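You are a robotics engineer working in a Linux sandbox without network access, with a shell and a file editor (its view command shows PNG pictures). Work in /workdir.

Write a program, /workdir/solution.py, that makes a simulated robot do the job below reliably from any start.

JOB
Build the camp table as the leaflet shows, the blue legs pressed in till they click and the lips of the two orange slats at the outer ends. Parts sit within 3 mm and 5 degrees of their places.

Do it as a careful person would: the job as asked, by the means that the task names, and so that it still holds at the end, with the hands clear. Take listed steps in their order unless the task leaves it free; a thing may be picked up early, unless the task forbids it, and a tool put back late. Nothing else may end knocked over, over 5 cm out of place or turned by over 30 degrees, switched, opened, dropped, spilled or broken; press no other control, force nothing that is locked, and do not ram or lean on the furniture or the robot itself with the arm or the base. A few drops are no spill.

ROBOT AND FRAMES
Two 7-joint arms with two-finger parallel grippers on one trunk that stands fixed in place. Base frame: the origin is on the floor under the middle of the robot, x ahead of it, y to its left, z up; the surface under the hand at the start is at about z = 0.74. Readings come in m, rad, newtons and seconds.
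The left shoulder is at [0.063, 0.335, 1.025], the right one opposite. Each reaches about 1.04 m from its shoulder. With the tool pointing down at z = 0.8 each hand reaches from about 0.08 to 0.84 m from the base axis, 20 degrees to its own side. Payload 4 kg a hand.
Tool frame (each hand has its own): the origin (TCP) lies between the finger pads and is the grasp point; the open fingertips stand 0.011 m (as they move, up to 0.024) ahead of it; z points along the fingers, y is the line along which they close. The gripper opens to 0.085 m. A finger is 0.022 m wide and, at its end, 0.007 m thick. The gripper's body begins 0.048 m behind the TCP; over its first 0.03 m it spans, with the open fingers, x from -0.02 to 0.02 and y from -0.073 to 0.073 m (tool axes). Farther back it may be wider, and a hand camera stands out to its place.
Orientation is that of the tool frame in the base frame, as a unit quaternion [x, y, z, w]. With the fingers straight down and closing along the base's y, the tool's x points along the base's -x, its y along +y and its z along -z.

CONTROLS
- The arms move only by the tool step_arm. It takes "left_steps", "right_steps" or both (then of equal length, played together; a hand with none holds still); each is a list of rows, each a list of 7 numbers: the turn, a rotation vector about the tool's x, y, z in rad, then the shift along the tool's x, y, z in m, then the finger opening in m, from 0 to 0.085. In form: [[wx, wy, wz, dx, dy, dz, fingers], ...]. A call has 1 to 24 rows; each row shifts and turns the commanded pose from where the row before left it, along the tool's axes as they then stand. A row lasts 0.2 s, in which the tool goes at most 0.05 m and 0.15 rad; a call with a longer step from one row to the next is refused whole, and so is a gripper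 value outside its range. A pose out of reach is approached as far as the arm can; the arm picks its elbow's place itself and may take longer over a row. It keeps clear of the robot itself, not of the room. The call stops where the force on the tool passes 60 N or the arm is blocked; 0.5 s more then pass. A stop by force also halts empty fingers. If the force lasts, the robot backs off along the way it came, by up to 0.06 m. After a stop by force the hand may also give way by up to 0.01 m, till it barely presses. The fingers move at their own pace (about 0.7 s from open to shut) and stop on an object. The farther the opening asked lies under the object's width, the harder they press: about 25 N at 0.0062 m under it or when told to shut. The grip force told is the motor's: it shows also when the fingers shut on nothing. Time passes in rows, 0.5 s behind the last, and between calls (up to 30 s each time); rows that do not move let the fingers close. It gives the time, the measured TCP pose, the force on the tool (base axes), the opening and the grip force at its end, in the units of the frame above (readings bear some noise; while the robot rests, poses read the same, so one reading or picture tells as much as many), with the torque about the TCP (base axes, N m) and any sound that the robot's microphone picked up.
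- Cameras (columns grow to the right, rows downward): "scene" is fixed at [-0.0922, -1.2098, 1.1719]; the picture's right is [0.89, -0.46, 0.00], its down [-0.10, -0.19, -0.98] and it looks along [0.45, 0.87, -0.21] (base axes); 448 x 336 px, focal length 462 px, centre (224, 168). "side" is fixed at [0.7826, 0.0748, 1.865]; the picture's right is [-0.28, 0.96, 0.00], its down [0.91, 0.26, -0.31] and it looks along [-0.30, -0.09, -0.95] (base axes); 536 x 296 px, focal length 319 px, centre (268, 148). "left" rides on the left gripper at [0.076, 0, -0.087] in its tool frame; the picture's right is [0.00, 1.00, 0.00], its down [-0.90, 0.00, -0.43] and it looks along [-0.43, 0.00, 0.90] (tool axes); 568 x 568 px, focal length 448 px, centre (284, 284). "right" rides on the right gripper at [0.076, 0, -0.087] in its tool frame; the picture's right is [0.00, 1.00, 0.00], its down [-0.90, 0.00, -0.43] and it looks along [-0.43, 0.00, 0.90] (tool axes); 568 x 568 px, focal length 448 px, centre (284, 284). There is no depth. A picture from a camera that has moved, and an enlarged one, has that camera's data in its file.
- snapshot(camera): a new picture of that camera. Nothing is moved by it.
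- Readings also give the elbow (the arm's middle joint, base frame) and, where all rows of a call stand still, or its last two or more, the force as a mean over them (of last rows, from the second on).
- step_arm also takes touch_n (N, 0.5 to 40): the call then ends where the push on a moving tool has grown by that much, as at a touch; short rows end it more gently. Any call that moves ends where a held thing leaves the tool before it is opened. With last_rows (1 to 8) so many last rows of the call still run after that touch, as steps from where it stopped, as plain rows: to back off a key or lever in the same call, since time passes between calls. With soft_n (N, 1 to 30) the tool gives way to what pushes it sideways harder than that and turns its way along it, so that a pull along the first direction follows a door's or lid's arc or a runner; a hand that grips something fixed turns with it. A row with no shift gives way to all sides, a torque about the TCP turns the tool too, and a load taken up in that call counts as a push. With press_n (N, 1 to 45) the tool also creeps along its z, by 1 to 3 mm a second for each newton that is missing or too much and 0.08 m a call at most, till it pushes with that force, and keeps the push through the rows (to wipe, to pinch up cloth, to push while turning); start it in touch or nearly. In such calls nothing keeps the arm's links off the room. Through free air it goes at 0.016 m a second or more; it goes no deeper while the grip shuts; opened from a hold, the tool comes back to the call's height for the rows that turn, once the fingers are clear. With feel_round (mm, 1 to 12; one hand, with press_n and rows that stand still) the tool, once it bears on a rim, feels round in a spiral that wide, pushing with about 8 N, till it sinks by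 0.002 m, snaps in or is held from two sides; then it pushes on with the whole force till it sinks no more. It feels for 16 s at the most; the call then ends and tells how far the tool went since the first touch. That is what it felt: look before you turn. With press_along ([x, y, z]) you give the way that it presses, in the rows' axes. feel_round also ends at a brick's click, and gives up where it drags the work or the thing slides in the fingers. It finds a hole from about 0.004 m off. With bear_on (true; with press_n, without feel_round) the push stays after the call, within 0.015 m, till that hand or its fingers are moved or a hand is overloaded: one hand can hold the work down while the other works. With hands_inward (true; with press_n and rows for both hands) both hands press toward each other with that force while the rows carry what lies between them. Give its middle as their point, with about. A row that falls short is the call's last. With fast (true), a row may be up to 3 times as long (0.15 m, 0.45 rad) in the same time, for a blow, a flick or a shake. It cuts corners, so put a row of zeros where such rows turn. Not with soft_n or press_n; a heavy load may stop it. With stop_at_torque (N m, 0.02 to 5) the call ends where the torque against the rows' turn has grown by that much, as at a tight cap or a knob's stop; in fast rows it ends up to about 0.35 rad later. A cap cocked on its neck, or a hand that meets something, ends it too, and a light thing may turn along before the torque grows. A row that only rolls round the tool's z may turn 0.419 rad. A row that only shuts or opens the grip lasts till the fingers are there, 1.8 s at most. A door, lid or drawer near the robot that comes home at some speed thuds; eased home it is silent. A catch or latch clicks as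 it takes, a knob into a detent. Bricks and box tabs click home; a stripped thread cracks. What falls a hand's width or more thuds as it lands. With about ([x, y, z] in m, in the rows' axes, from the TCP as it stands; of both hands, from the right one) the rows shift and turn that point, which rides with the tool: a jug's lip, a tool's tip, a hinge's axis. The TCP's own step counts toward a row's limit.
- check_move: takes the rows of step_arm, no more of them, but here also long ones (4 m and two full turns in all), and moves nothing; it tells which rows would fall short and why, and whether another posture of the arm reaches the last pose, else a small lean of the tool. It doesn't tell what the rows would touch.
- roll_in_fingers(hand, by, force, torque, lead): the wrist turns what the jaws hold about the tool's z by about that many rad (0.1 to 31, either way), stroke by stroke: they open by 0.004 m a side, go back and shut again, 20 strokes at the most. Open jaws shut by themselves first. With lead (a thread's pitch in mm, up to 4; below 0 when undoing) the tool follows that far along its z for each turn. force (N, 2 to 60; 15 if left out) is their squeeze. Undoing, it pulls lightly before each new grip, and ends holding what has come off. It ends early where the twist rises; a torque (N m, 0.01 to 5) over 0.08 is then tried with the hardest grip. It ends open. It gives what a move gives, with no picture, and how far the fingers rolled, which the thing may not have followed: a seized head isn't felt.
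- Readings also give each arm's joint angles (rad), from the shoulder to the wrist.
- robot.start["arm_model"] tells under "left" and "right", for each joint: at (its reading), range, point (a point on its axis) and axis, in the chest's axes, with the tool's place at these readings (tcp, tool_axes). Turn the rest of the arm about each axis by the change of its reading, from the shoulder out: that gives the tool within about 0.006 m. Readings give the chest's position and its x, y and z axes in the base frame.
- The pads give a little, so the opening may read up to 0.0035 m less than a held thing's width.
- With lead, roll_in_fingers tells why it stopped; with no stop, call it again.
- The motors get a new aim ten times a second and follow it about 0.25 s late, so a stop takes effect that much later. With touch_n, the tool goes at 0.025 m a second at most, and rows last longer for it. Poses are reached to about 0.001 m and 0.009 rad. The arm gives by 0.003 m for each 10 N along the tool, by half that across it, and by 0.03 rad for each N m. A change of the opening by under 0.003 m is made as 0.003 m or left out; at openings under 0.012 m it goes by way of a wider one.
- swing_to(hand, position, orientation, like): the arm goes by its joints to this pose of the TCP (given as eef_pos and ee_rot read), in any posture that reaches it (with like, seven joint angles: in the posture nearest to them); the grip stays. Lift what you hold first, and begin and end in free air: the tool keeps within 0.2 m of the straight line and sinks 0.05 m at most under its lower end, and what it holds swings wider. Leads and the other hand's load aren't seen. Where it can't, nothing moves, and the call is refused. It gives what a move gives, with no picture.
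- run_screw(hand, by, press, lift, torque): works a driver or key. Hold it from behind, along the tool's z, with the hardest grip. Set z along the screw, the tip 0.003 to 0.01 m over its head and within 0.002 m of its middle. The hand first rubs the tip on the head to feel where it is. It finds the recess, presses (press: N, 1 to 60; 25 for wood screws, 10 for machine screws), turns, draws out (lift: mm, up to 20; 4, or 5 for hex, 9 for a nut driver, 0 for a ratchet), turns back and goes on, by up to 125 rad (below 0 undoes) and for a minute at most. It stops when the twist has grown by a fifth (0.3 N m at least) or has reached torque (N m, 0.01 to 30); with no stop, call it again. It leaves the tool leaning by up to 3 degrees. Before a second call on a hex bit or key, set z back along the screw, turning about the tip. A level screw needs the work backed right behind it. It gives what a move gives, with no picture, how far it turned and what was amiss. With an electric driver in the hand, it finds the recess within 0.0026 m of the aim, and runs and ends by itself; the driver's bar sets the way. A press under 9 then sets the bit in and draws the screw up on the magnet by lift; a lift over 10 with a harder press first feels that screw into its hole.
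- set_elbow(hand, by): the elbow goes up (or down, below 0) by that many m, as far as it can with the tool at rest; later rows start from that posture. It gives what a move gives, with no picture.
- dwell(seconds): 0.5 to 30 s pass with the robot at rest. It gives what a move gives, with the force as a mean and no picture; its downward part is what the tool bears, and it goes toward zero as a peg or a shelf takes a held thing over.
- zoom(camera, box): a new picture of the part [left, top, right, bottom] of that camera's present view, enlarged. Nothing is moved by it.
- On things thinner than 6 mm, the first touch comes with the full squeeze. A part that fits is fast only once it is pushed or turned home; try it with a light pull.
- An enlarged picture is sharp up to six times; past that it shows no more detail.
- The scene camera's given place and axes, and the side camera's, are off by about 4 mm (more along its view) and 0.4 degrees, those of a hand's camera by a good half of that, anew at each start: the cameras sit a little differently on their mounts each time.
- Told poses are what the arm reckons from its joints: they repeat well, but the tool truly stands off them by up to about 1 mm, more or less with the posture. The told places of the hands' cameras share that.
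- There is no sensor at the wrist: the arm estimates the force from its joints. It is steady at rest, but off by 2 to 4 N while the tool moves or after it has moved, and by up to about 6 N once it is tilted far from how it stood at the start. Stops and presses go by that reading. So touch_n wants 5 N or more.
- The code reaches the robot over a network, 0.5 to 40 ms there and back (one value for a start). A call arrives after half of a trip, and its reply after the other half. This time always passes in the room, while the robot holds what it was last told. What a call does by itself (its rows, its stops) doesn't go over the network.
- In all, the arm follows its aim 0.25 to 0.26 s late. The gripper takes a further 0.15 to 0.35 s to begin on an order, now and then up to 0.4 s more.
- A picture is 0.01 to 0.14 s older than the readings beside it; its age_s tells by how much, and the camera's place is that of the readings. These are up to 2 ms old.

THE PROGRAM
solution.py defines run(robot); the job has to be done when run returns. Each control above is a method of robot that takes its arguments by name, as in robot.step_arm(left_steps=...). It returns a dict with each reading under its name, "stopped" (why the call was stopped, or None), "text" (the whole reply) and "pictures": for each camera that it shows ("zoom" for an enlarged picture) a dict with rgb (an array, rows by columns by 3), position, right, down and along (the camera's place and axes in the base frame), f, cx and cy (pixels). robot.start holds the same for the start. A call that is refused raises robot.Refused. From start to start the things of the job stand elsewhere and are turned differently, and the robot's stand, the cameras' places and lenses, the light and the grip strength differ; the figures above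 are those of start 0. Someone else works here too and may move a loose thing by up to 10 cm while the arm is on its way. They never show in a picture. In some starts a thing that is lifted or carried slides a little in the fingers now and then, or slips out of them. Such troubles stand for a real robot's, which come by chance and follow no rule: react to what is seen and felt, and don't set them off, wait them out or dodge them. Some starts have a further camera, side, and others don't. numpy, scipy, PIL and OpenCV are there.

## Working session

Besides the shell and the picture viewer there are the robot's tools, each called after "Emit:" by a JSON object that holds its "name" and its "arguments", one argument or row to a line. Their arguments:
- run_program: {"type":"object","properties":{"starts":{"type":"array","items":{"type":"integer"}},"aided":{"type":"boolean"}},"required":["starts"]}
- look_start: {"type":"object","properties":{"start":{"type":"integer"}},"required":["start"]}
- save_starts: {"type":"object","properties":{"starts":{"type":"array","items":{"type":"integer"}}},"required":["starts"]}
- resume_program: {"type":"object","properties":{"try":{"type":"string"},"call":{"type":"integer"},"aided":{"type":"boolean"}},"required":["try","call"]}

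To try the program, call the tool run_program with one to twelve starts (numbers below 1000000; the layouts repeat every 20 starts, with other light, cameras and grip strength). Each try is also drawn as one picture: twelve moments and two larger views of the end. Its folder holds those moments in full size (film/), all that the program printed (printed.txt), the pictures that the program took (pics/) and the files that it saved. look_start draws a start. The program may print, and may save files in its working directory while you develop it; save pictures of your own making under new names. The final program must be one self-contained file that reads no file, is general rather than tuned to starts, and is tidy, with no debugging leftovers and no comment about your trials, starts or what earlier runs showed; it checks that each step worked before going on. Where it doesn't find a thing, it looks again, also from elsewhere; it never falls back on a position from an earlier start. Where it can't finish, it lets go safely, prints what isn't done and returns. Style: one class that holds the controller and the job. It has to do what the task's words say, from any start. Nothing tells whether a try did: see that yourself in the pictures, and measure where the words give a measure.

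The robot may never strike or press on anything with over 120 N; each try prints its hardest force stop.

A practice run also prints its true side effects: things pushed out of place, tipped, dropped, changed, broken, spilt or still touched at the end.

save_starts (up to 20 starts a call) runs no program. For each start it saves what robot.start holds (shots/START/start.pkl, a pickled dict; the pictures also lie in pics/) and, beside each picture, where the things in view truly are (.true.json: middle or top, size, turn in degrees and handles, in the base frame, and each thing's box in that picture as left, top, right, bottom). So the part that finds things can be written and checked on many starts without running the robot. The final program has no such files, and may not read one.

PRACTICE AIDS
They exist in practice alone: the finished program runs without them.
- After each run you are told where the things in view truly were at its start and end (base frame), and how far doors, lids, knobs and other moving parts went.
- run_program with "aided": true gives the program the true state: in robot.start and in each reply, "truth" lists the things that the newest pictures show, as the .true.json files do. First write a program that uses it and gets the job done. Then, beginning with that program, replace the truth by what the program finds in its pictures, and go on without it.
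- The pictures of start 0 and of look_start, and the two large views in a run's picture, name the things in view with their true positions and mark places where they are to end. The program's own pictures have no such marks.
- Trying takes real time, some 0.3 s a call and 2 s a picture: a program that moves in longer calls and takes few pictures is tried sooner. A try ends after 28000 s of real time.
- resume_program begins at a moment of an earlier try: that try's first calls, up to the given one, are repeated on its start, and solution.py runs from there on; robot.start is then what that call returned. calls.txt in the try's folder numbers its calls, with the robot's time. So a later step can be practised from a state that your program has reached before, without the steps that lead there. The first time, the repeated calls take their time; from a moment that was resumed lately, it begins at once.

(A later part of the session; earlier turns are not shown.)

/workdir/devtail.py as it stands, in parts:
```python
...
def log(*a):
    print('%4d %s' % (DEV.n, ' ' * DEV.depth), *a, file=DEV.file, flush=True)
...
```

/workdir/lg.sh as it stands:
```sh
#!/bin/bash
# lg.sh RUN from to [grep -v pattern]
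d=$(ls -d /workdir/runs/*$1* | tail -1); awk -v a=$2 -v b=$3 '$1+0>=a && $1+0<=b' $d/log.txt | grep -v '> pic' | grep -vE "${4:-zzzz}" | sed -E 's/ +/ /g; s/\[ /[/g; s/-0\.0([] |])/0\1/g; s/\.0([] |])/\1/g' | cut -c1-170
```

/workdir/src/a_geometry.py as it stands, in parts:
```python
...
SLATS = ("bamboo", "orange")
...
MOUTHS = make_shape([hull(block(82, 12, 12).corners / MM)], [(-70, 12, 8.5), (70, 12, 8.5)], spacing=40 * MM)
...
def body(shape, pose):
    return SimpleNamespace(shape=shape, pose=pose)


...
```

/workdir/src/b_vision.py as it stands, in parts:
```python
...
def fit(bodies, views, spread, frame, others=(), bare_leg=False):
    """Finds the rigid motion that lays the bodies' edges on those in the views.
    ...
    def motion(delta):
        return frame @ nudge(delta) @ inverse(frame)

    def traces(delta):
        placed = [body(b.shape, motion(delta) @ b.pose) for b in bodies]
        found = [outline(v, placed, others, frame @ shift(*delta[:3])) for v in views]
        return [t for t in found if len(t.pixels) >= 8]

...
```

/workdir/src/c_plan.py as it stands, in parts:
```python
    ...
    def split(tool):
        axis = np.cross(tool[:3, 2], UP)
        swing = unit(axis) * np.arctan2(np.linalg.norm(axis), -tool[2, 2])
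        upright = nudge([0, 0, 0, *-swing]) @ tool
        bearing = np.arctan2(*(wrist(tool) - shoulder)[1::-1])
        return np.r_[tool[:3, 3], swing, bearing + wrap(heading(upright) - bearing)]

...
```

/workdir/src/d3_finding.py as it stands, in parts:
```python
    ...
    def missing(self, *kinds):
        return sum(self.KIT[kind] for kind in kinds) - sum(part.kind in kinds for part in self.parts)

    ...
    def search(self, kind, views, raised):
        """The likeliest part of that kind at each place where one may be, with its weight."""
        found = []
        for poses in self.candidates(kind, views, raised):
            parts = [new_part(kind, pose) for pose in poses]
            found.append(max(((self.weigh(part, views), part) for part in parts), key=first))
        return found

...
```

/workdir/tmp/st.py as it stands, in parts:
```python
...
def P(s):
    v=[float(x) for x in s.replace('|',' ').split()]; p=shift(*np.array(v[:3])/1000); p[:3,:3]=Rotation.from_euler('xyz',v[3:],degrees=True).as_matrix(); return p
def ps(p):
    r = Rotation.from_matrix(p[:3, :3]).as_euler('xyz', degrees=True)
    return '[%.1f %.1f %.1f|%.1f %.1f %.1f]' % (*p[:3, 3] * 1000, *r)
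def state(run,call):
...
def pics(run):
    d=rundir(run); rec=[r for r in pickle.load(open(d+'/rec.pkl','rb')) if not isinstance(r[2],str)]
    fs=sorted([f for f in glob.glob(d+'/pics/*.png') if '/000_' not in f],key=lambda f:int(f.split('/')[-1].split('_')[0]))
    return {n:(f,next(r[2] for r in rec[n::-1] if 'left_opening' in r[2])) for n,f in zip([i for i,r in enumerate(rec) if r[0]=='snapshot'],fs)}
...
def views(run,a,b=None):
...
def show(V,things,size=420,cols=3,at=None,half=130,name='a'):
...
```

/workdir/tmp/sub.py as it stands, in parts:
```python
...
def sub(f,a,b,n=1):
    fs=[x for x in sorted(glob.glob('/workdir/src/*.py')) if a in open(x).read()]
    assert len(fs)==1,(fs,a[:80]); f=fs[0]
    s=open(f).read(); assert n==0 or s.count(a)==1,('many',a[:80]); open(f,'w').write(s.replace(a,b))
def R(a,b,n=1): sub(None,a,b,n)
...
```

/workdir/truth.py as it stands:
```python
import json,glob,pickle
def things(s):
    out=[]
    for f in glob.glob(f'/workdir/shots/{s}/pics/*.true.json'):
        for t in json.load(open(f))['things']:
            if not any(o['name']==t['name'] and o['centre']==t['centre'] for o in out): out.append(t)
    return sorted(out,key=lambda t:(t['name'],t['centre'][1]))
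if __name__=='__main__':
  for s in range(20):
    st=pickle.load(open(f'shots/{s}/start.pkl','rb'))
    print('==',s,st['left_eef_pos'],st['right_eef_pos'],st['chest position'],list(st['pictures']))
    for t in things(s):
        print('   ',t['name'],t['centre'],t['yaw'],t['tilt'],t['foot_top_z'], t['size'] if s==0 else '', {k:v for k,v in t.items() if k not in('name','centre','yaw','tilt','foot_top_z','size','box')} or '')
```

View /workdir/tmp/a.png

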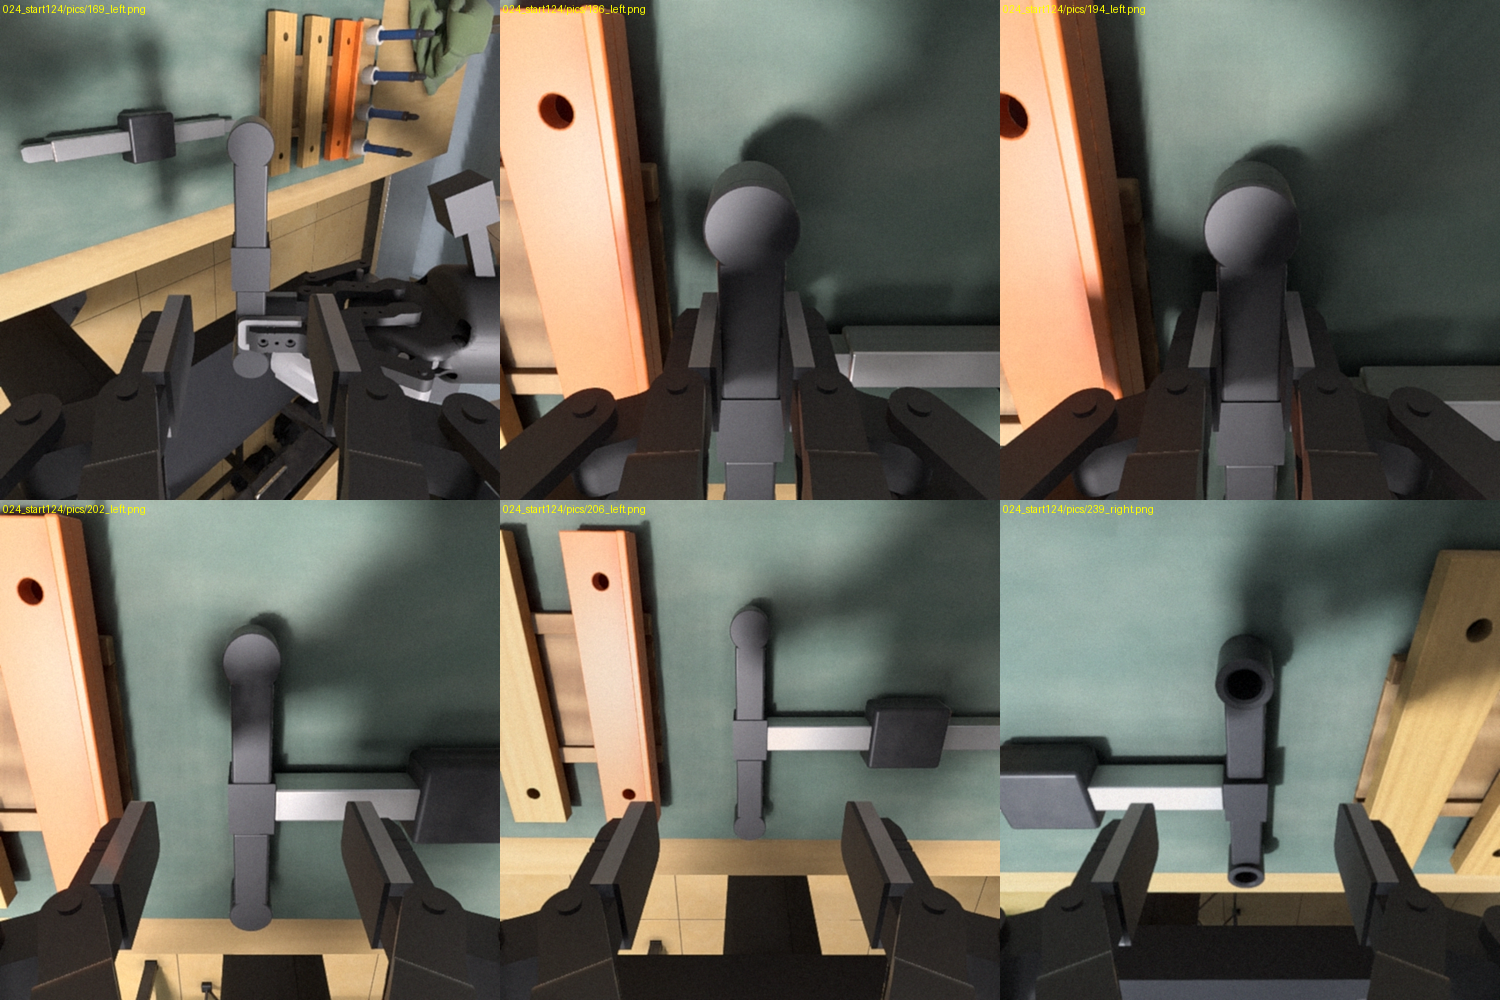

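```bash
cd /workdir/tmp; cat > mouth.py <<'E'
from st import *
import sys
for d in sorted(glob.glob('/workdir/runs/02[234]_start*')):
    run=os.path.basename(d)
    if not os.path.exists(d+'/rec.pkl'): continue
    L=[l for l in open(d+'/log.txt') if l.split()[0].isdigit()]
    D=pics(run); out=[]; armed=False
    for l in L:
        n=int(l.split()[0])
        if re.search(r'line_up \w+ \(skid',l): armed='hand'
        if re.search(r'confirm \w+ skid',l): armed='conf'
        m=re.search(r' fit skid v(\d) \[([^\]]*)\]',l)
        if m and armed and n in D and 'BAD' not in l:
            V=views(run,[n]); pose=P(m.group(2))
            if armed=='conf' and np.hypot(*(V[0].tool-pose)[:2,3])>0.12: continue
            r=fit([body(MOUTHS,pose)],V,(0.7,0.7,0.7,0,0,0.2),pose,[])
            out.append('%s%d:%d/%.2f'%(armed[0],n,r.count,r.share)); armed=False
    print(run,*out,flush=True)
E
timeout 550 python mouth.py
```

```text
022_start100 h93:32/0.80 c114:64/0.65 h129:32/0.46 c148:36/0.85
022_start101 h72:32/0.64 c93:32/0.80 h108:32/0.82 c135:54/0.86
022_start104 h74:32/0.94 c92:48/0.90 h108:64/0.63 c132:64/0.71
022_start105 h74:32/0.77 c92:48/0.93 h107:32/0.79 c128:64/0.72
022_start107 h73:32/0.83 c91:64/0.63 h106:32/0.78 c124:64/0.70
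022_start109 h74:32/0.73 c95:64/0.66 h110:32/0.53 c131:64/0.71
022_start110 h96:32/0.80 c127:48/0.88 h142:32/0.68 c163:38/0.90
022_start111 h98:42/0.33 c116:64/0.71 h131:32/0.62 c150:40/0.90
023_start116 h74:32/0.67 c92:64/0.63 h107:32/0.66 c129:64/0.74
023_start117 h73:32/0.84 c94:46/0.90 h109:32/0.93 c128:64/0.73
023_start119 h92:32/0.76 c113:64/0.50 h128:32/0.76 c150:64/0.65
023_start122 h74:32/0.69 c92:64/0.56 h126:32/0.69 c144:48/0.76
023_start126 h75:60/0.69 c97:64/0.75 h113:58/0.65 c135:64/0.42 h198:32/0.77 c216:64/0.66
023_start132 h72:32/0.83 c93:64/0.82 h109:32/0.83 c127:64/0.68
023_start134 h134:32/0.73 c152:64/0.49 h167:32/0.68 c185:50/0.80
023_start135 h74:32/0.81 c92:52/0.78 h107:32/0.92 c125:64/0.72
024_start103 h72:46/0.42 c91:64/0.72 h107:32/0.81 c125:38/0.96
024_start120 h93:32/0.74 c121:64/0.70 h136:32/0.29 c157:32/0.65
024_start121 h72:32/0.70 c93:50/0.75 h108:32/0.77 c129:56/0.78
024_start123 h103:0/0.00 h144:32/0.68 c166:64/0.72 h231:64/0.71 h245:32/0.72 c272:64/0.78
024_start124 h100:64/0.28 h161:32/0.13 c179:64/0.02 h195:64/0.46 c213:64/0.54
024_start125 h74:32/0.75 c92:52/0.92 h107:32/0.84 c125:64/0.74
024_start127 h94:32/0.77 c122:64/0.69 h141:32/0.47 c163:64/0.60
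024_start128 h73:32/0.76 c91:64/0.67 h106:32/0.67 c124:64/0.56
```

```bash
cd /workdir; ./lg.sh 024_start127 497 569 'sfit| > ' | cut -c1-200 | grep -vE 'fit (bamboo|orange|rail) v.*n0' | awk '!/weight/ || $3>60' | head -120; cd tmp; cat > t.py <<'E'
from st import *
V=views('024_start127',497,530)
show(V[:6],[],size=500,cols=3)
E
python t.py
```

```text
 497 SETBACK the bamboo left the left hand
 497 withdraw 
 499 review 
 523 take_stock 8 items 
 523 fit spine+10 v8 [408.1 31.3 767.4|0 0 87.7] d [-0. 0. 0.] 0 n12424 s0.60 
 523 find_parts 8 items 
 523 check_built 8 items 
 523 fit bamboo v8 [410 72.9 863.5|-0.5 0.1 -2.9] d [0.1 0. 0.1] 0.5 n1086 s0.81 
 523 fit bamboo v8 [408.5 31.8 863.6|0.4 0.1 -2.9] d [0. 0.1 0.2] 0.4 n1087 s0.80 
 523 check_loose 8 items 
 523 fit orange v8 [413.1 223.7 769.3|0.3 0.3 178.2] d [-0.3 -0.3 0.1] 0.4 n1983 s0.41 
 523 fit orange v8 [399.6 -265.8 767.1|1 0.2 178.4] d [1. 28.4 -3.2] 0.1 n156 s0.43 
 523 fit bamboo v8 [400.1 -226.5 769.1|-0.2 0.3 -1.8] d [-0.5 -0.2 -0.5] 0.3 n267 s0.83 
 523 fit bamboo v8 [419.4 428.1 768.7|-0.2 0.1 -1.7] d [0.5 0.6 -0.5] 0.1 n366 s0.85 
 523 check_loose = False
 555 follow_up 18 items 
 555 find_parts 18 items 20 
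 555 weight 68 bamboo[391.3 562.4 746.5|-0.2 0.2 0]
 555 weight 85 bamboo[265 -292.8 772.3|70.9 -1.3 -89.5]
 555 weight 61 bamboo[391.8 562.4 746.6|-0.3 0 -0.1]
 566 set_elbow [-0.47, -0.26, -0.82, 2.22, -0.04, 0.69, -0.36] right [-41.9 -287.2 1430.9]
 569 take_stock 22 items 
 569 fit spine+10 v22 [408.1 31.3 767.4|0 0 87.8] d [-0. 0. 0.] 0 n22047 s0.58 
 569 find_parts 22 items 
 569 weight 68 bamboo[391.3 562.4 746.5|-0.2 0.2 0]
 569 weight 173 bamboo[268 -293.7 777|69.3 2.9 -91.2]
 569 weight 205 bamboo[267.9 -240.5 776.9|69.3 -2.8 -88.9]
 569 weight 169 bamboo[260 -442.6 755.7|69.7 -2.2 -89.1]
 569 weight 214 bamboo[264.7 -404.8 768.2|69.4 -6.8 -87.5]
 569 weight 61 bamboo[391.8 562.4 746.6|-0.3 0 -0.1]
 569 check_built 22 items 
 569 fit bamboo v22 [409.9 72.9 863.5|-0.6 -0.1 -2.8] d [0. -0. 0.1] 0.6 n1596 s0.78 
 569 fit bamboo v22 [408.4 31.8 863.6|0.6 0 -2.8] d [-0.1 0.1 0.2] 0.6 n1531 s0.81 
 569 check_loose 22 items 
 569 fit orange v22 [413.2 223.7 769.2|0.2 0.1 178.2] d [0.1 -0. -0.1] 0.2 n2954 s0.42 
 569 fit orange v22 [398.7 -294.4 769.9|1.1 0.1 178.3] d [0. -0.2 -0.4] 0.1 n2741 s0.64 
 569 fit bamboo v22 [400.4 -226.2 769.6|0.1 -0.1 -1.7] d [-0.1 0.1 -0. ] 0.5 n1940 s0.81 
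 569 fit bamboo v22 [419.1 427.8 769.1|-0.3 0 -1.7] d [-0.3 -0.3 0.4] 0.1 n888 s0.79 
 569 fit bamboo v22 [258.6 -408.3 751.8|69.5 -6.9 -87.4] d [-6.1 -3.5 -16.4] 0.2 n982 s0.54 
 569 check_loose = True
 569 find_parts 22 items 
 569 orange[413.2 223.7 769.2|0.2 0.1 178.2] orange[398.7 -294.4 769.9|1.1 0.1 178.3] bamboo[400.4 -226.2 769.6|0.1 -0.1 -1.7] bamboo[419.1 427.8 769.1|-0.3 0 -1.7] bambo
 569 mat [447.3 21.6 755.4|0 0 -1.6] ['[653.2 20.6 740|0 0 1.7]']
 569 finish_started 
 569 fill (bamboo,2) t=651 clock=717
```

View /workdir/tmp/a.png

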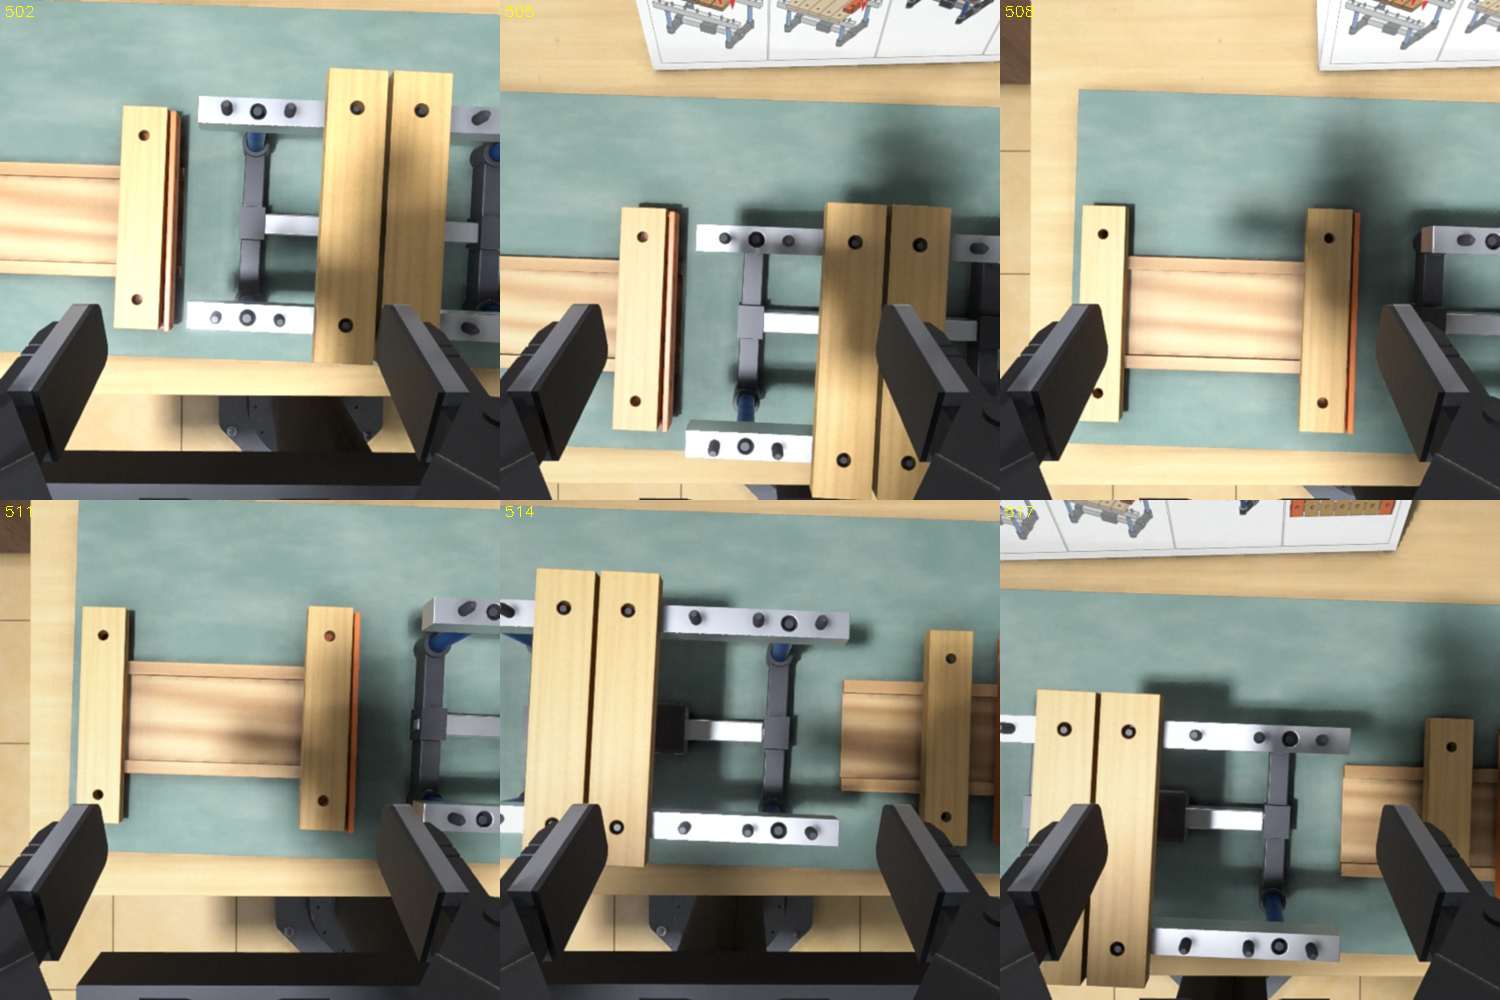

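```bash
cd /workdir; cat src/b_vision.py
```

```text
# ---------------------------------------------------------------- pictures

def blurred(image, sigma):
    return cv2.GaussianBlur(image, (0, 0), sigma)


def camera_pose(picture):
    pose = shift(*picture["position"])
    axes = np.array([picture[k] for k in ("right", "down", "along")], float).T
    pose[:3, :3] = Rotation.from_matrix(axes).as_matrix()
    return pose


def ramp(values, low, high):
    return np.clip((values - low) / (high - low), 0, 1)


def find_edges(rgb):
    """The colour gradients, their noise floor, and the sharp edges as doubled angles."""
    smooth = blurred(rgb, 0.8)
    gx, gy = (cv2.Sobel(smooth, cv2.CV_32F, dx, 1 - dx, scale=1 / 8) for dx in (1, 0))
    cos, sin = (gx * gx - gy * gy).mean(axis=2), (2 * gx * gy).mean(axis=2)
    slope = np.hypot(cos, sin) ** 0.5
    floor = 1.5 * np.median(slope) + 0.012 * blurred(rgb.mean(axis=2), 3) + 0.05
    ridge = np.maximum(slope - blurred(slope, 2.5), 0)
    strength = ridge ** 2 / (ridge ** 2 + floor ** 2) / (slope ** 2 + 1e-6)
    return gx, gy, floor, np.dstack([cos * strength, sin * strength])


def tones(rgb):
    """The logarithms of red and green, and how warm and how greenish each pixel is."""
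    red, green, blue = np.moveaxis(np.log(blurred(np.float32(rgb), 1.0) + 4), 2, 0)
    return red, green, red - blue, green - (red + blue) / 2


def colour_cast(pictures):
    """A camera's excess of warmth and of green, going by the mat: the coolest green that abounds."""
    _, green, warmth, tint = tones(np.vstack([picture["rgb"] for picture in pictures]))
    mat = (tint > 0.045) & (tint < 0.16) & (green > np.log(70)) & (green < np.log(235))
    counts, bounds = np.histogram(warmth[mat], np.arange(-0.6, 0.2, 0.02))
    mat &= np.abs(warmth - bounds[np.argmax(counts > 0.4 * counts.max()) + 1]) < 0.08
    return (np.median(warmth[mat]) + 0.10, np.median(tint[mat]) - 0.10) if mat.mean() > 0.02 else (0, 0)


def find_paints(rgb, cast):
    """How well each pixel suits each colour."""
    red, green, warmth, tint = tones(rgb)
    glare = ramp(red, np.log(239), np.log(256))
    warmth, tint = warmth - (1 - glare) * cast[0], tint - (1 - glare) * cast[1]
    warm, cold = ramp(warmth + 0.04 * glare, 0.08, 0.20), ramp(warmth, -0.15, -0.32)
    greenish = ramp(tint, 0.025, 0.065)
    orange = ramp(tint / np.maximum(warmth, 0.1), 0.14, 0.05)
    white = 0.7 * ramp(green, np.log(230), np.log(250)) * glare
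    return {"plain": (1 - warm) * (1 - greenish), "mat": (1 - warm) * greenish * (1 - glare),
            "blue": cold, "warm": np.maximum(warm, white), "orange": np.maximum(warm * orange, white),
            "bamboo": np.maximum(warm * (1 - orange), white)}


def packed(image):
    """The image in fixed point, to save memory; sample() reads it."""
    return np.round(np.atleast_3d(image) * np.float32(256)).astype(np.int16)


def sample(image, pixels):
    """Bilinear values of a packed image at a two-dimensional array of pixels."""
    values = cv2.remap(image, pixels.astype(np.float32), None, cv2.INTER_LINEAR)
    return values * np.float32(1 / 256)


def make_view(picture, pose, cover=(), cast=(0, 0)):
    """Prepares a picture taken from the camera pose; cover is what rides in front of it."""
    rgb = np.asarray(picture["rgb"], np.float32)
    gx, gy, floor, edges = map(packed, find_edges(rgb))
    return SimpleNamespace(
        rgb=rgb.astype(np.uint8), pose=pose, eye=pose[:3, 3], f=picture["f"], cover=list(cover),
        centre=np.array([picture["cx"], picture["cy"]]) - 0.5, size=np.array(rgb.shape[1::-1]),
        gradients=(gx, gy), floor=floor, edges={0: edges},
        paints={name: packed(paint) for name, paint in find_paints(rgb, cast).items()})


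def edge_field(view, sigma):
    """Edge strength times the doubled edge angle's cosine and sine, spread by sigma."""
    if sigma not in view.edges:
        view.edges[sigma] = packed(blurred(view.edges[0] * np.float32(max(1.0, 0.85 * sigma) / 256), sigma))
    return view.edges[sigma]


def project(view, points):
    local = (points - view.eye) @ view.pose[:3, :3]
    depth = np.maximum(local[..., 2], 1e-3)
    return local[..., :2] / depth[..., None] * view.f + view.centre, depth


def inside(view, pixels, margin=3):
    return ((pixels >= margin) & (pixels < view.size - 1 - margin)).all(axis=-1)


def edge_points(thing, eye):
    """Points and tangents of a body's edges, with the outlines of its round solids."""
    shape = thing.shape
    samples = [(shape.points, shape.tangents)]
    seen_from = apply(inverse(thing.pose), eye)
    for (x, z0, r0), (_, z1, r1) in shape.cones:
        dx, dy = seen_from[0] - x, seen_from[1]
        ratio = (r0 + (r1 - r0) * (seen_from[2] - z0) / (z1 - z0)) / (np.hypot(dx, dy) + 1e-9)
        for side in (-1, 1) if abs(ratio) < 1 else ():
            a = np.arctan2(dy, dx) + side * np.arccos(ratio)
            ends = [np.array([x + r * np.cos(a), r * np.sin(a), z]) for z, r in ((z0, r0), (z1, r1))]
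            samples.append(line_points(*ends))
    return (apply(thing.pose, np.vstack([p for p, _ in samples])),
            np.vstack([t for _, t in samples]) @ thing.pose[:3, :3].T)


def in_sight(view, points, blockers):
    pixels = project(view, points)[0]
    seen = inside(view, pixels)
    for blocker in blockers:
        corners = project(view, apply(blocker.pose, blocker.shape.corners))[0]
        behind = seen & ((pixels > corners.min(axis=0)) & (pixels < corners.max(axis=0))).all(axis=1)
        if behind.any():
            seen[behind] = ~hidden(points[behind], view.eye, solids_of(blocker))
    return seen


def trace_of(view, points, frame):
    """The points' pixels, and how these move with the points and with the frame."""
    pixels, depth = project(view, points)
    axes = view.pose[:3, :3].T
    lens = (view.f * axes[None, :2] - (pixels - view.centre)[:, :, None] * axes[2]) / depth[:, None, None]
    lever = points - frame[:3, 3]
    motion = np.stack([np.broadcast_to(a, lever.shape) for a in frame[:3, :3].T]
                      + [np.cross(a, lever) for a in frame[:3, :3].T], axis=2)
    return SimpleNamespace(view=view, pixels=pixels, lens=lens, motion=lens @ motion)


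def outline(view, bodies, others, frame):
    """The trace of the bodies' visible edges, with their normals in the picture."""
    points, tangents = map(np.vstack, zip(*(edge_points(b, view.eye) for b in bodies)))
    seen = in_sight(view, points, [*bodies, *others, *view.cover])
    seen &= np.linalg.norm(np.cross(unit(points - view.eye), tangents), axis=1) > 0.25
    trace = trace_of(view, points[seen], frame)
    trace.normals = unit(np.einsum("nij,nj->ni", trace.lens, tangents[seen]))[:, ::-1] * (1, -1)
    return trace


def blue_trace(view, leg, others, frame):
    """A trace across the ends and sides of a leg's blue body; its signs tell where it should be blue."""
    marks = np.array([(7, 0, z) for z in np.r_[-22.5:23:3, 60.5:82:3]]
                     + [(0, y, z) for y in (-10, -4.5, 4.5, 10) for z in range(7, 70, 12)])
    facing = unit(apply(inverse(leg.pose), view.eye) * (1, 1, 0))
    points = apply(leg.pose, marks * MM @ [facing, np.cross(UP, facing), UP])
    trace = trace_of(view, points, frame)
    blue = (np.abs(marks[:, 1:] - (0, 37)) < (7, 37)).all(axis=1)
    trace.signs = np.where(blue, 1, -1) * in_sight(view, points, [*others, *view.cover])
    return trace


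def trial_pixels(trace, deltas):
    return trace.pixels + (deltas @ trace.motion.reshape(-1, 6).T).reshape(len(deltas), -1, 2)


def edge_agreement(trace, deltas, sigma):
    """Summed edge strength under an outline, for each trial motion."""
    field = sample(edge_field(trace.view, sigma), trial_pixels(trace, deltas))
    nx, ny = trace.normals.T.astype(np.float32)
    return np.clip(field[..., 0] * (nx * nx - ny * ny) + field[..., 1] * (2 * nx * ny), 0, 1).sum(axis=1)


def edge_offsets(trace, reach):
    """How far along each normal the nearest clear edge lies, and how clear it is."""
    steps = np.arange(-reach - 0.5, reach + 0.6, 0.5)
    pixels = trace.pixels[:, None] + steps[:, None] * trace.normals[:, None]
    gx, gy = (sample(gradient, pixels) for gradient in trace.view.gradients)
    nx, ny = (n[:, None, None] for n in trace.normals.T)
    across = np.sqrt(((gx * nx + gy * ny) ** 2).mean(axis=2))
    along = np.sqrt(((gx * ny - gy * nx) ** 2).mean(axis=2))
    floor = 1.5 * sample(trace.view.floor, trace.pixels[:, None])
    middle, before, after = across[:, 1:-1], across[:, :-2], across[:, 2:]
    clear = np.maximum(middle - along[:, 1:-1], 0) ** 2
    clear = clear / (clear + floor ** 2) * ((middle >= before) & (middle > after))
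    offset = steps[1:-1] + 0.25 * (after - before) / np.maximum(2 * middle - before - after, 1e-6)
    best = np.argmax(clear * np.exp(-0.5 * (steps[1:-1] / reach) ** 2), axis=1)
    rows = np.arange(len(best))
    return np.clip(offset[rows, best], -reach, reach), clear[rows, best]


def fit(bodies, views, spread, frame, others=(), bare_leg=False):
    """Finds the rigid motion that lays the bodies' edges on those in the views.

    spread gives the doubt about shift (mm) and turn (degrees) along the frame's
    axes. A bare leg is also held to its blue colour. The result has the motion,
    the share of edge points that found an edge, and their number.
    """
    spread = np.maximum(spread, 1e-3) * np.repeat([MM, DEG], 3)
    prior = np.diag(spread ** -2.0)
    random = np.random.default_rng(0)

    def motion(delta):
        return frame @ nudge(delta) @ inverse(frame)

    def traces(delta):
        placed = [body(b.shape, motion(delta) @ b.pose) for b in bodies]
        found = [outline(v, placed, others, frame @ shift(*delta[:3])) for v in views]
        return [t for t in found if len(t.pixels) >= 8]

    def across(found):
        return np.vstack([np.einsum("ni,nij->nj", t.normals, t.motion) for t in found])

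    best, elite = np.zeros(6), np.zeros((1, 6))
    found = traces(best)
    if not found:
        return SimpleNamespace(motion=np.eye(4), share=0.0, count=0)
    blues = [blue_trace(view, bodies[0], others, frame) for view in views if bare_leg]
    doubt = np.sqrt(np.mean((across(found) * spread) ** 2) * 6)
    levels = [s for s in (6, 4, 2.5, 1.5) if s < 0.45 * doubt] + [1.0, 0.7]
    for index, sigma in enumerate(levels):
        slopes = across(found)
        scatter = np.linalg.inv(prior * 2 + slopes.T @ slopes / len(slopes) / (0.7 * sigma) ** 2)
        for repeat in range(2):
            if index == repeat == 0:
                trials = random.normal(size=(1500, 6)) * spread
            else:
                trials = (elite[random.integers(len(elite), size=300)]
                          + random.normal(size=(300, 6)) @ np.linalg.cholesky(scatter).T)
            trials = np.vstack([elite, trials])
            score = sum(edge_agreement(t, trials - best, sigma) for t in found) / len(slopes)
            score += 0.04 / len(views) * sum(sample(t.view.paints["blue"], trial_pixels(t, trials)) @ t.signs
                                             for t in blues)
            score -= 0.002 * ((trials / spread) ** 2).sum(axis=1)
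            elite = trials[np.argsort(-score)[:max(6, 24 - 6 * index)]]
        best = elite[0]
        found = traces(best) or found
    for reach in (2.5, 2.0, 1.5):
        slopes = across(found)
        offset, clear = map(np.concatenate, zip(*(edge_offsets(t, reach) for t in found)))
        step = np.zeros(6)
        for _ in range(4):
            weight = 0.5 * clear / (1 + ((offset - slopes @ step) / 0.7) ** 2)
            step = np.linalg.solve(prior + (slopes.T * weight) @ slopes,
                                   (slopes.T * weight) @ offset - prior @ best)
        share = np.mean(clear * np.exp(-0.5 * (offset - slopes @ step) ** 2))
        best = best + step
        found = traces(best) or found
    return SimpleNamespace(motion=motion(best), share=share, count=len(slopes))


def paint_share(part, views, others=(), paint=None):
    """The share of a part's visible surface that shows its colour, or that paint."""
    skin = part.shape.skin[:len(part.shape.paint):2]
    within = skin * (0.97, 0.7, 0.8)
    if part.kind == "leg":
        skin = skin[(skin[:, 2] > 0.025) & (skin[:, 2] < 0.07)]
        within, others = skin * (0.4, 0.4, 1), [*others, body(LEG_TOP, part.pose)]
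    skin, within, values = apply(part.pose, skin), apply(part.pose, within), []
    for view in views:
        seen = in_sight(view, skin, [part]) & in_sight(view, within, [*others, *view.cover])
        if seen.any():
            pixels = project(view, within[seen])[0]
            values.append(sample(view.paints[paint or part.shape.paint[0]], pixels[:, None]).ravel())
    return float(np.concatenate(values).mean()) if values else 0.0


# ---------------------------------------------------------------- searching

CELL = 3 * MM
CLEARLY_SEEN, FAINTLY_SEEN = 70, 20     # weights of evidence for a part


def uncovered(view, blockers):
    """A mask of the pixels that neither the fingers nor the blockers take up."""
    mask = np.ones(view.size[::-1], np.uint8)
    for thing in [*view.cover, *blockers]:
        for corners in thing.shape.solids:
            pixels, depth = project(view, apply(thing.pose, corners))
            if depth.min() > 0.01:
                cv2.fillConvexPoly(mask, cv2.convexHull(np.round(pixels).astype(np.int32)), 0)
    return cv2.erode(mask, np.ones((5, 5), np.uint8))


def make_chart(views, area, height, blockers=()):
    """Paints and edges of all views, laid on the level plane at that height.

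    area is (x0, x1, y0, y1); rows run along y and columns along x.
    """
    size = [int((high - low) / CELL) for low, high in (area[:2], area[2:])]
    x, y = np.meshgrid(*(low + (np.arange(2 * n) - 0.5) * CELL / 2 for low, n in zip(area[::2], size)))
    total, layers = 1e-3, {}
    for view in views:
        pixels = project(view, np.dstack([x, y, np.full_like(x, height)]))[0].astype(np.float32)
        weight = sample(packed(uncovered(view, blockers)), pixels) * inside(view, pixels)
        rgb = cv2.remap(np.float32(view.rgb), pixels, None, cv2.INTER_LINEAR, borderMode=cv2.BORDER_REFLECT)
        cos, sin = np.moveaxis(find_edges(rgb)[3], 2, 0)
        values = {name: sample(view.paints[name], pixels) for name in ("plain", "mat", "warm")}
        for name, value in {**values, "cos": cos, "sin": sin}.items():
            layers[name] = layers.get(name, 0) + value * weight
        total = total + weight
    layers = {name: cv2.resize((layer / total).astype(np.float32), size, interpolation=cv2.INTER_AREA)
              for name, layer in layers.items()}
    return SimpleNamespace(layers=layers, origin=np.array(area[::2]))


def stencil(boxes, rings=(), around=8, contrast=1.0):
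    """Sample points (mm) of a plan view: weights for the paint, and edges with directions."""
    boxes = np.array(boxes, float)
    low, high = boxes[:, ::2].min(axis=0) - around, boxes[:, 1::2].max(axis=0) + around
    grid = np.stack(np.meshgrid(*map(np.arange, low, high + 1, (2, 2))), axis=2).reshape(-1, 2)
    outside = np.maximum(boxes[:, ::2] - grid[:, None], grid[:, None] - boxes[:, 1::2]).max(axis=2).min(axis=1)
    within, beside = outside < -1, (outside > 2) & (outside <= around)
    samples = [ring_points((x, 0, radius), 24) for x, radius in rings]
    for x0, x1, y0, y1 in boxes:
        corners = np.array([(x0, y0, 0), (x1, y0, 0), (x1, y1, 0), (x0, y1, 0)])
        samples += [line_points(corners[i - 1], corners[i], 1.0, 60) for i in range(4)]
    tangents = np.vstack([t for _, t in samples])
    return SimpleNamespace(
        area=grid * MM, weights=within / within.sum() - contrast * beside / beside.sum(),
        edge=np.vstack([p for p, _ in samples])[:, :2] * MM,
        normals=np.arctan2(tangents[:, 0], -tangents[:, 1]))


SLAT_STENCIL = stencil([(-95, 95, -19, 19)], [(-70, 4.6), (70, 4.6)], contrast=0.3)
STENCILS = {
    "spine": (stencil([(-114, -25, -9, 9), (-25, 25, -19, 19), (25, 114, -9, 9)]), "plain"),
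    "skid": (stencil([(-82, 82, -10, 10)], [(-70, 8.5), (70, 8.5)], around=12), "plain"),
    "rail": (stencil([(-146, 146, -9, 9)], around=12), "plain"),
    "bamboo": (SLAT_STENCIL, "warm"), "orange": (SLAT_STENCIL, "warm"),
    "slat on edge": (stencil([(-95, 95, -6, 6)], around=20, contrast=0.3), "warm"),
    "mat": (stencil([(-165, 165, -440, 440)], around=20), "mat"),
    "leaflet": (stencil([(0, 30, -210, 210)], around=14, contrast=1.5), "plain")}


def splat(points, weights, yaw):
    half = int(np.linalg.norm(points, axis=1).max() / CELL) + 1
    cells = np.round(points @ turn("z", yaw)[:2, :2].T / CELL).astype(int) + half
    kernel = np.zeros((2 * half + 1, 2 * half + 1), np.float32)
    np.add.at(kernel, (cells[:, 1], cells[:, 0]), weights)
    return kernel


def peaks(score, count, least):
    rows, columns = np.nonzero((score == ndimage.maximum_filter(score, 9)) & (score > least))
    order = np.argsort(-score[rows, columns])[:count]
    return zip(rows[order], columns[order])


def match(chart, kind, count, yaws=np.arange(-90, 90, 3) * DEG):
    """The likeliest (x, y, yaw) of a lying thing of that kind."""
    shape, paint = STENCILS[kind]
    layers = [chart.layers[paint]] + [blurred(chart.layers[k], 0.7) for k in ("cos", "sin")]
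    scores = []
    for yaw in yaws:
        doubled = 2 * (shape.normals + yaw)
        kernels = [splat(shape.area, shape.weights, yaw)]
        kernels += [splat(shape.edge, 4 * f(doubled) / len(doubled), yaw) for f in (np.cos, np.sin)]
        scores.append(sum(cv2.filter2D(layer, -1, kernel, borderType=cv2.BORDER_CONSTANT)
                          for layer, kernel in zip(layers, kernels)))
    best, score = np.argmax(scores, axis=0), np.max(scores, axis=0)
    return [(*(chart.origin + CELL * np.array([column, row])), yaws[best[row, column]])
            for row, column in peaks(score, count, 0.5)]


def match_standing(views, area, foot, blockers, count):
    """The likeliest (x, y) of upright legs whose feet are at that height."""
    x, y = np.meshgrid(np.arange(*area[:2], CELL), np.arange(*area[2:], CELL))
    total, votes = 0.0, 0.5
    for view in views:
        mask = uncovered(view, blockers)
        for height in np.arange(0.03, 0.095, 0.01):
            pixels = project(view, np.dstack([x, y, np.full_like(x, foot + height)]))[0]
            shown = view.paints["plain"] // 2 + view.paints["blue"] * (height < 0.074)
            total = total + sample(shown * mask[..., None], pixels)
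            votes = votes + sample(packed(mask), pixels)
    score = blurred(total / votes, 1.0)
    return [(x[cell], y[cell]) for cell in peaks(score, count, 0.45)]


def match_fallen(views, area, floor, known, count):
    """The likeliest middles and directions of the blue bodies of legs that lie or lean anywhere."""
    maps = [(view.paints["blue"][..., 0] / np.float32(256) - 0.3) * uncovered(view, known) for view in views]
    maps = [packed(blurred(blue, 2.5)) for blue in maps]
    marks = np.array([*itertools.product(range(-33, 34, 11), (-11, -3.5, 3.5, 11)), (-48, 0), (48, 0)])
    signs = np.where((np.abs(marks) < (37, 7)).all(axis=1), 1, -0.7)

    def fitness(view, blue):
        across = np.cross(trials[:, 3:], unit(trials[:, :3] - view.eye))
        points = trials[:, None, :3] + marks * MM @ np.stack([trials[:, 3:], unit(across)], axis=1)
        return np.linalg.norm(across, axis=1) * (sample(blue, project(view, points)[0]) @ signs)

    x, y = np.meshgrid(np.arange(*area[:2], CELL), np.arange(*area[2:], CELL))
    heights = np.arange(0.0, 0.15, 0.01)
    volume = np.array([(1 - z) * sum(sample(blue, project(view, np.dstack([x, y, np.full_like(x, floor + z)]))[0])
                                     for view, blue in zip(views, maps)) for z in heights])
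    random, found = np.random.default_rng(0), []
    for cell in peaks(volume.max(axis=0), count, 0.4):
        elite = np.array([[x[cell], y[cell], floor + heights[np.argmax(volume[:, *cell])], 0, 0, 0]])
        for scatter in (1, 0.6, 0.4, 0.25, 0.15, 0.1, 0.05):
            trials = elite[random.integers(len(elite), size=1500)]
            trials += scatter * random.normal(size=trials.shape) * np.repeat([0.015, 0.7], 3)
            trials[:, 3:] = unit(trials[:, 3:])
            low = trials[:, 2] - 0.037 * np.abs(trials[:, 5]) - floor
            score = sum(map(fitness, views, maps)) - 10 * low + 1000 * np.minimum(low + 0.01, 0)
            elite = trials[np.argsort(-score)[:int(5 + 40 * scatter)]]
        if all(np.linalg.norm(elite[0, :3] - middle) > 0.01 for middle, _ in found):
            found.append((elite[0, :3], elite[0, 3:]))
    return found


def share_within(points, thing):
    """The share of the points that lie in a body's bounding box."""
    local, corners = apply(inverse(thing.pose), points), thing.shape.corners
    return ((local > corners.min(axis=0) - 3 * MM) & (local < corners.max(axis=0) + 3 * MM)).all(axis=1).mean()


def distance_map(free):
    return cv2.distanceTransform(free.astype(np.uint8), cv2.DIST_L2, 5) * CELL
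```

```bash
cd /workdir; cat tmp/sub.py; cat > /tmp/e.py <<'E'
exec(open('/workdir/tmp/sub.py').read())
R('''        share = np.mean(clear * np.exp(-0.5 * (offset - slopes @ step) ** 2))
        best = best + step
        found = traces(best) or found
    return SimpleNamespace(motion=motion(best), share=share, count=len(slopes))''',
'''        hits = clear * np.exp(-0.5 * (offset - slopes @ step) ** 2)
        best = best + step
        found = traces(best) or found
    return SimpleNamespace(motion=motion(best), share=hits.mean(), count=len(hits),
                           cross_share=np.average(hits, weights=slopes[:, 0] ** 2 + 1e-9))''')
R('''        return SimpleNamespace(motion=np.eye(4), share=0.0, count=0)''','''        return SimpleNamespace(motion=np.eye(4), share=0.0, count=0, cross_share=0.0)''')
R('''    the share of edge points that found an edge, and their number.''','''    the share of edge points that found an edge, their number, and that share
    among the edges that run across the frame's x.''')
E
python /tmp/e.py; cat vt.py | head -30; cd tmp; cat > t.py <<'E'
from st import *
import time
b=state('024_start127',500)
print([ (p.kind,ps(p.pose)) for p in b.parts if p.kind in SLATS], b.missing('bamboo'))
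E
python t.py
```

```text
import glob
def sub(f,a,b,n=1):
    fs=[x for x in sorted(glob.glob('/workdir/src/*.py')) if a in open(x).read()]
    assert len(fs)==1,(fs,a[:80]); f=fs[0]
    s=open(f).read(); assert n==0 or s.count(a)==1,('many',a[:80]); open(f,'w').write(s.replace(a,b))
def R(a,b,n=1): sub(None,a,b,n)
def D(name,new):
    """replace a whole def"""
    import re
    hits=[]
    for f in sorted(glob.glob('/workdir/src/*.py')):
        s=open(f).read(); m=re.search(r'^( *)def %s\('%name,s,re.M)
        if m and len(m.group(1))<=4: hits.append((f,s,m))
    assert len(hits)==1,(name,len(hits)); f,s,m=hits[0]; ind=len(m.group(1))
    e=re.search(r'\n+(?= {0,%d}[^\s)\]])'%ind,s[m.end():]); end=m.end()+e.start() if e else len(s.rstrip('\n'))
    new=new.strip('\n')
    open(f,'w').write(s[:m.start()]+new+s[end:] if new else s[:m.start()]+s[end:].lstrip('\n'))
V=B=G=C=None
import sys,glob,json,time,types,numpy as np,cv2
from dev import load,save
from truth import things
import os
src=open(os.environ['SRC']).read().split('# ---- dev only')[0] if os.environ.get('SRC') else ''.join(open(f).read() for f in sorted(glob.glob('/workdir/src/*.py')))
exec(compile(src,'sol','exec'),globals())
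np.set_printoptions(suppress=True,linewidth=200,precision=3)
MOUNT=np.eye(4); MOUNT[:3,3]=[.076,0,-.087]
def draw(view,bodies,others=(),scale=1,crop=None,col=(255,0,0),im=None,gamma=.7):
    if im is None: im=cv2.resize((255*(view.rgb/255)**gamma).astype('uint8'),None,fx=scale,fy=scale,interpolation=cv2.INTER_CUBIC)
    for b in bodies:
        t=outline(view,[b],[o for o in list(bodies)+list(others) if o is not b],b.pose)
        for u in t.pixels:
            x,y=np.round((u+.5)*scale-.5).astype(int); im[y:y+(2 if scale>1 else 1),x:x+(2 if scale>1 else 1)]=col
    return im
a_=np.arcsin(.430); MOUNT[:3,:3]=np.array([[0,1,0],[-np.cos(a_),0,-np.sin(a_)],[-np.sin(a_),0,np.cos(a_)]]).T
def view_of(f,w=85,mount=None):
    p=load(f); tool=camera_pose(p)@inverse(MOUNT)
    v=make_view(p,tool@(MOUNT if mount is None else mount),[body(fingers_shape(w),tool)]); v.tool=tool; v.pic=p; return v
def mask_of(v):
    u=np.stack(np.meshgrid(np.arange(0,568,2),np.arange(0,568,2)),-1).reshape(-1,2)
    d=np.c_[(u-v.centre)/v.f,np.ones(len(u))]@v.pose[:3,:3].T
    return cv2.resize(hidden(v.eye+d,v.eye,solids_of(v.cover)).reshape(284,284).astype('uint8'),(568,568),interpolation=0)
def survey(d):
    fs=[f for f in sorted(glob.glob(f'/workdir/runs/{d}/pics/*.png')) if f.endswith(('left.png','right.png')) and '/000_' not in f]
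    out=[]
    for h in HANDS:
        F=[f for f in fs if f.endswith(h+'.png')]; V=[view_of(f) for f in F]; W=[]
        for v in V:
            u=types.SimpleNamespace(**v.__dict__); u.pose=MOUNT; u.eye=MOUNT[:3,3]; u.cover=[]; W.append(u)
[('orange', '[413.4 224.0 769.2|0.6 0.0 178.3]'), ('orange', '[398.6 -294.2 770.3|1.0 0.1 178.3]'), ('bamboo', '[400.5 -226.2 769.6|-0.3 0.0 -1.7]'), ('bamboo', '[415.5 292.1 769.3|0.3 -0.1 -1.7]'), ('bamboo', '[416.8 359.6 769.0|0.1 0.0 -1.7]'), ('bamboo', '[418.9 427.5 769.2|-0.2 0.0 -1.7]'), ('bamboo', '[402.5 -158.2 769.7|0.0 0.0 -1.5]')] 0
```

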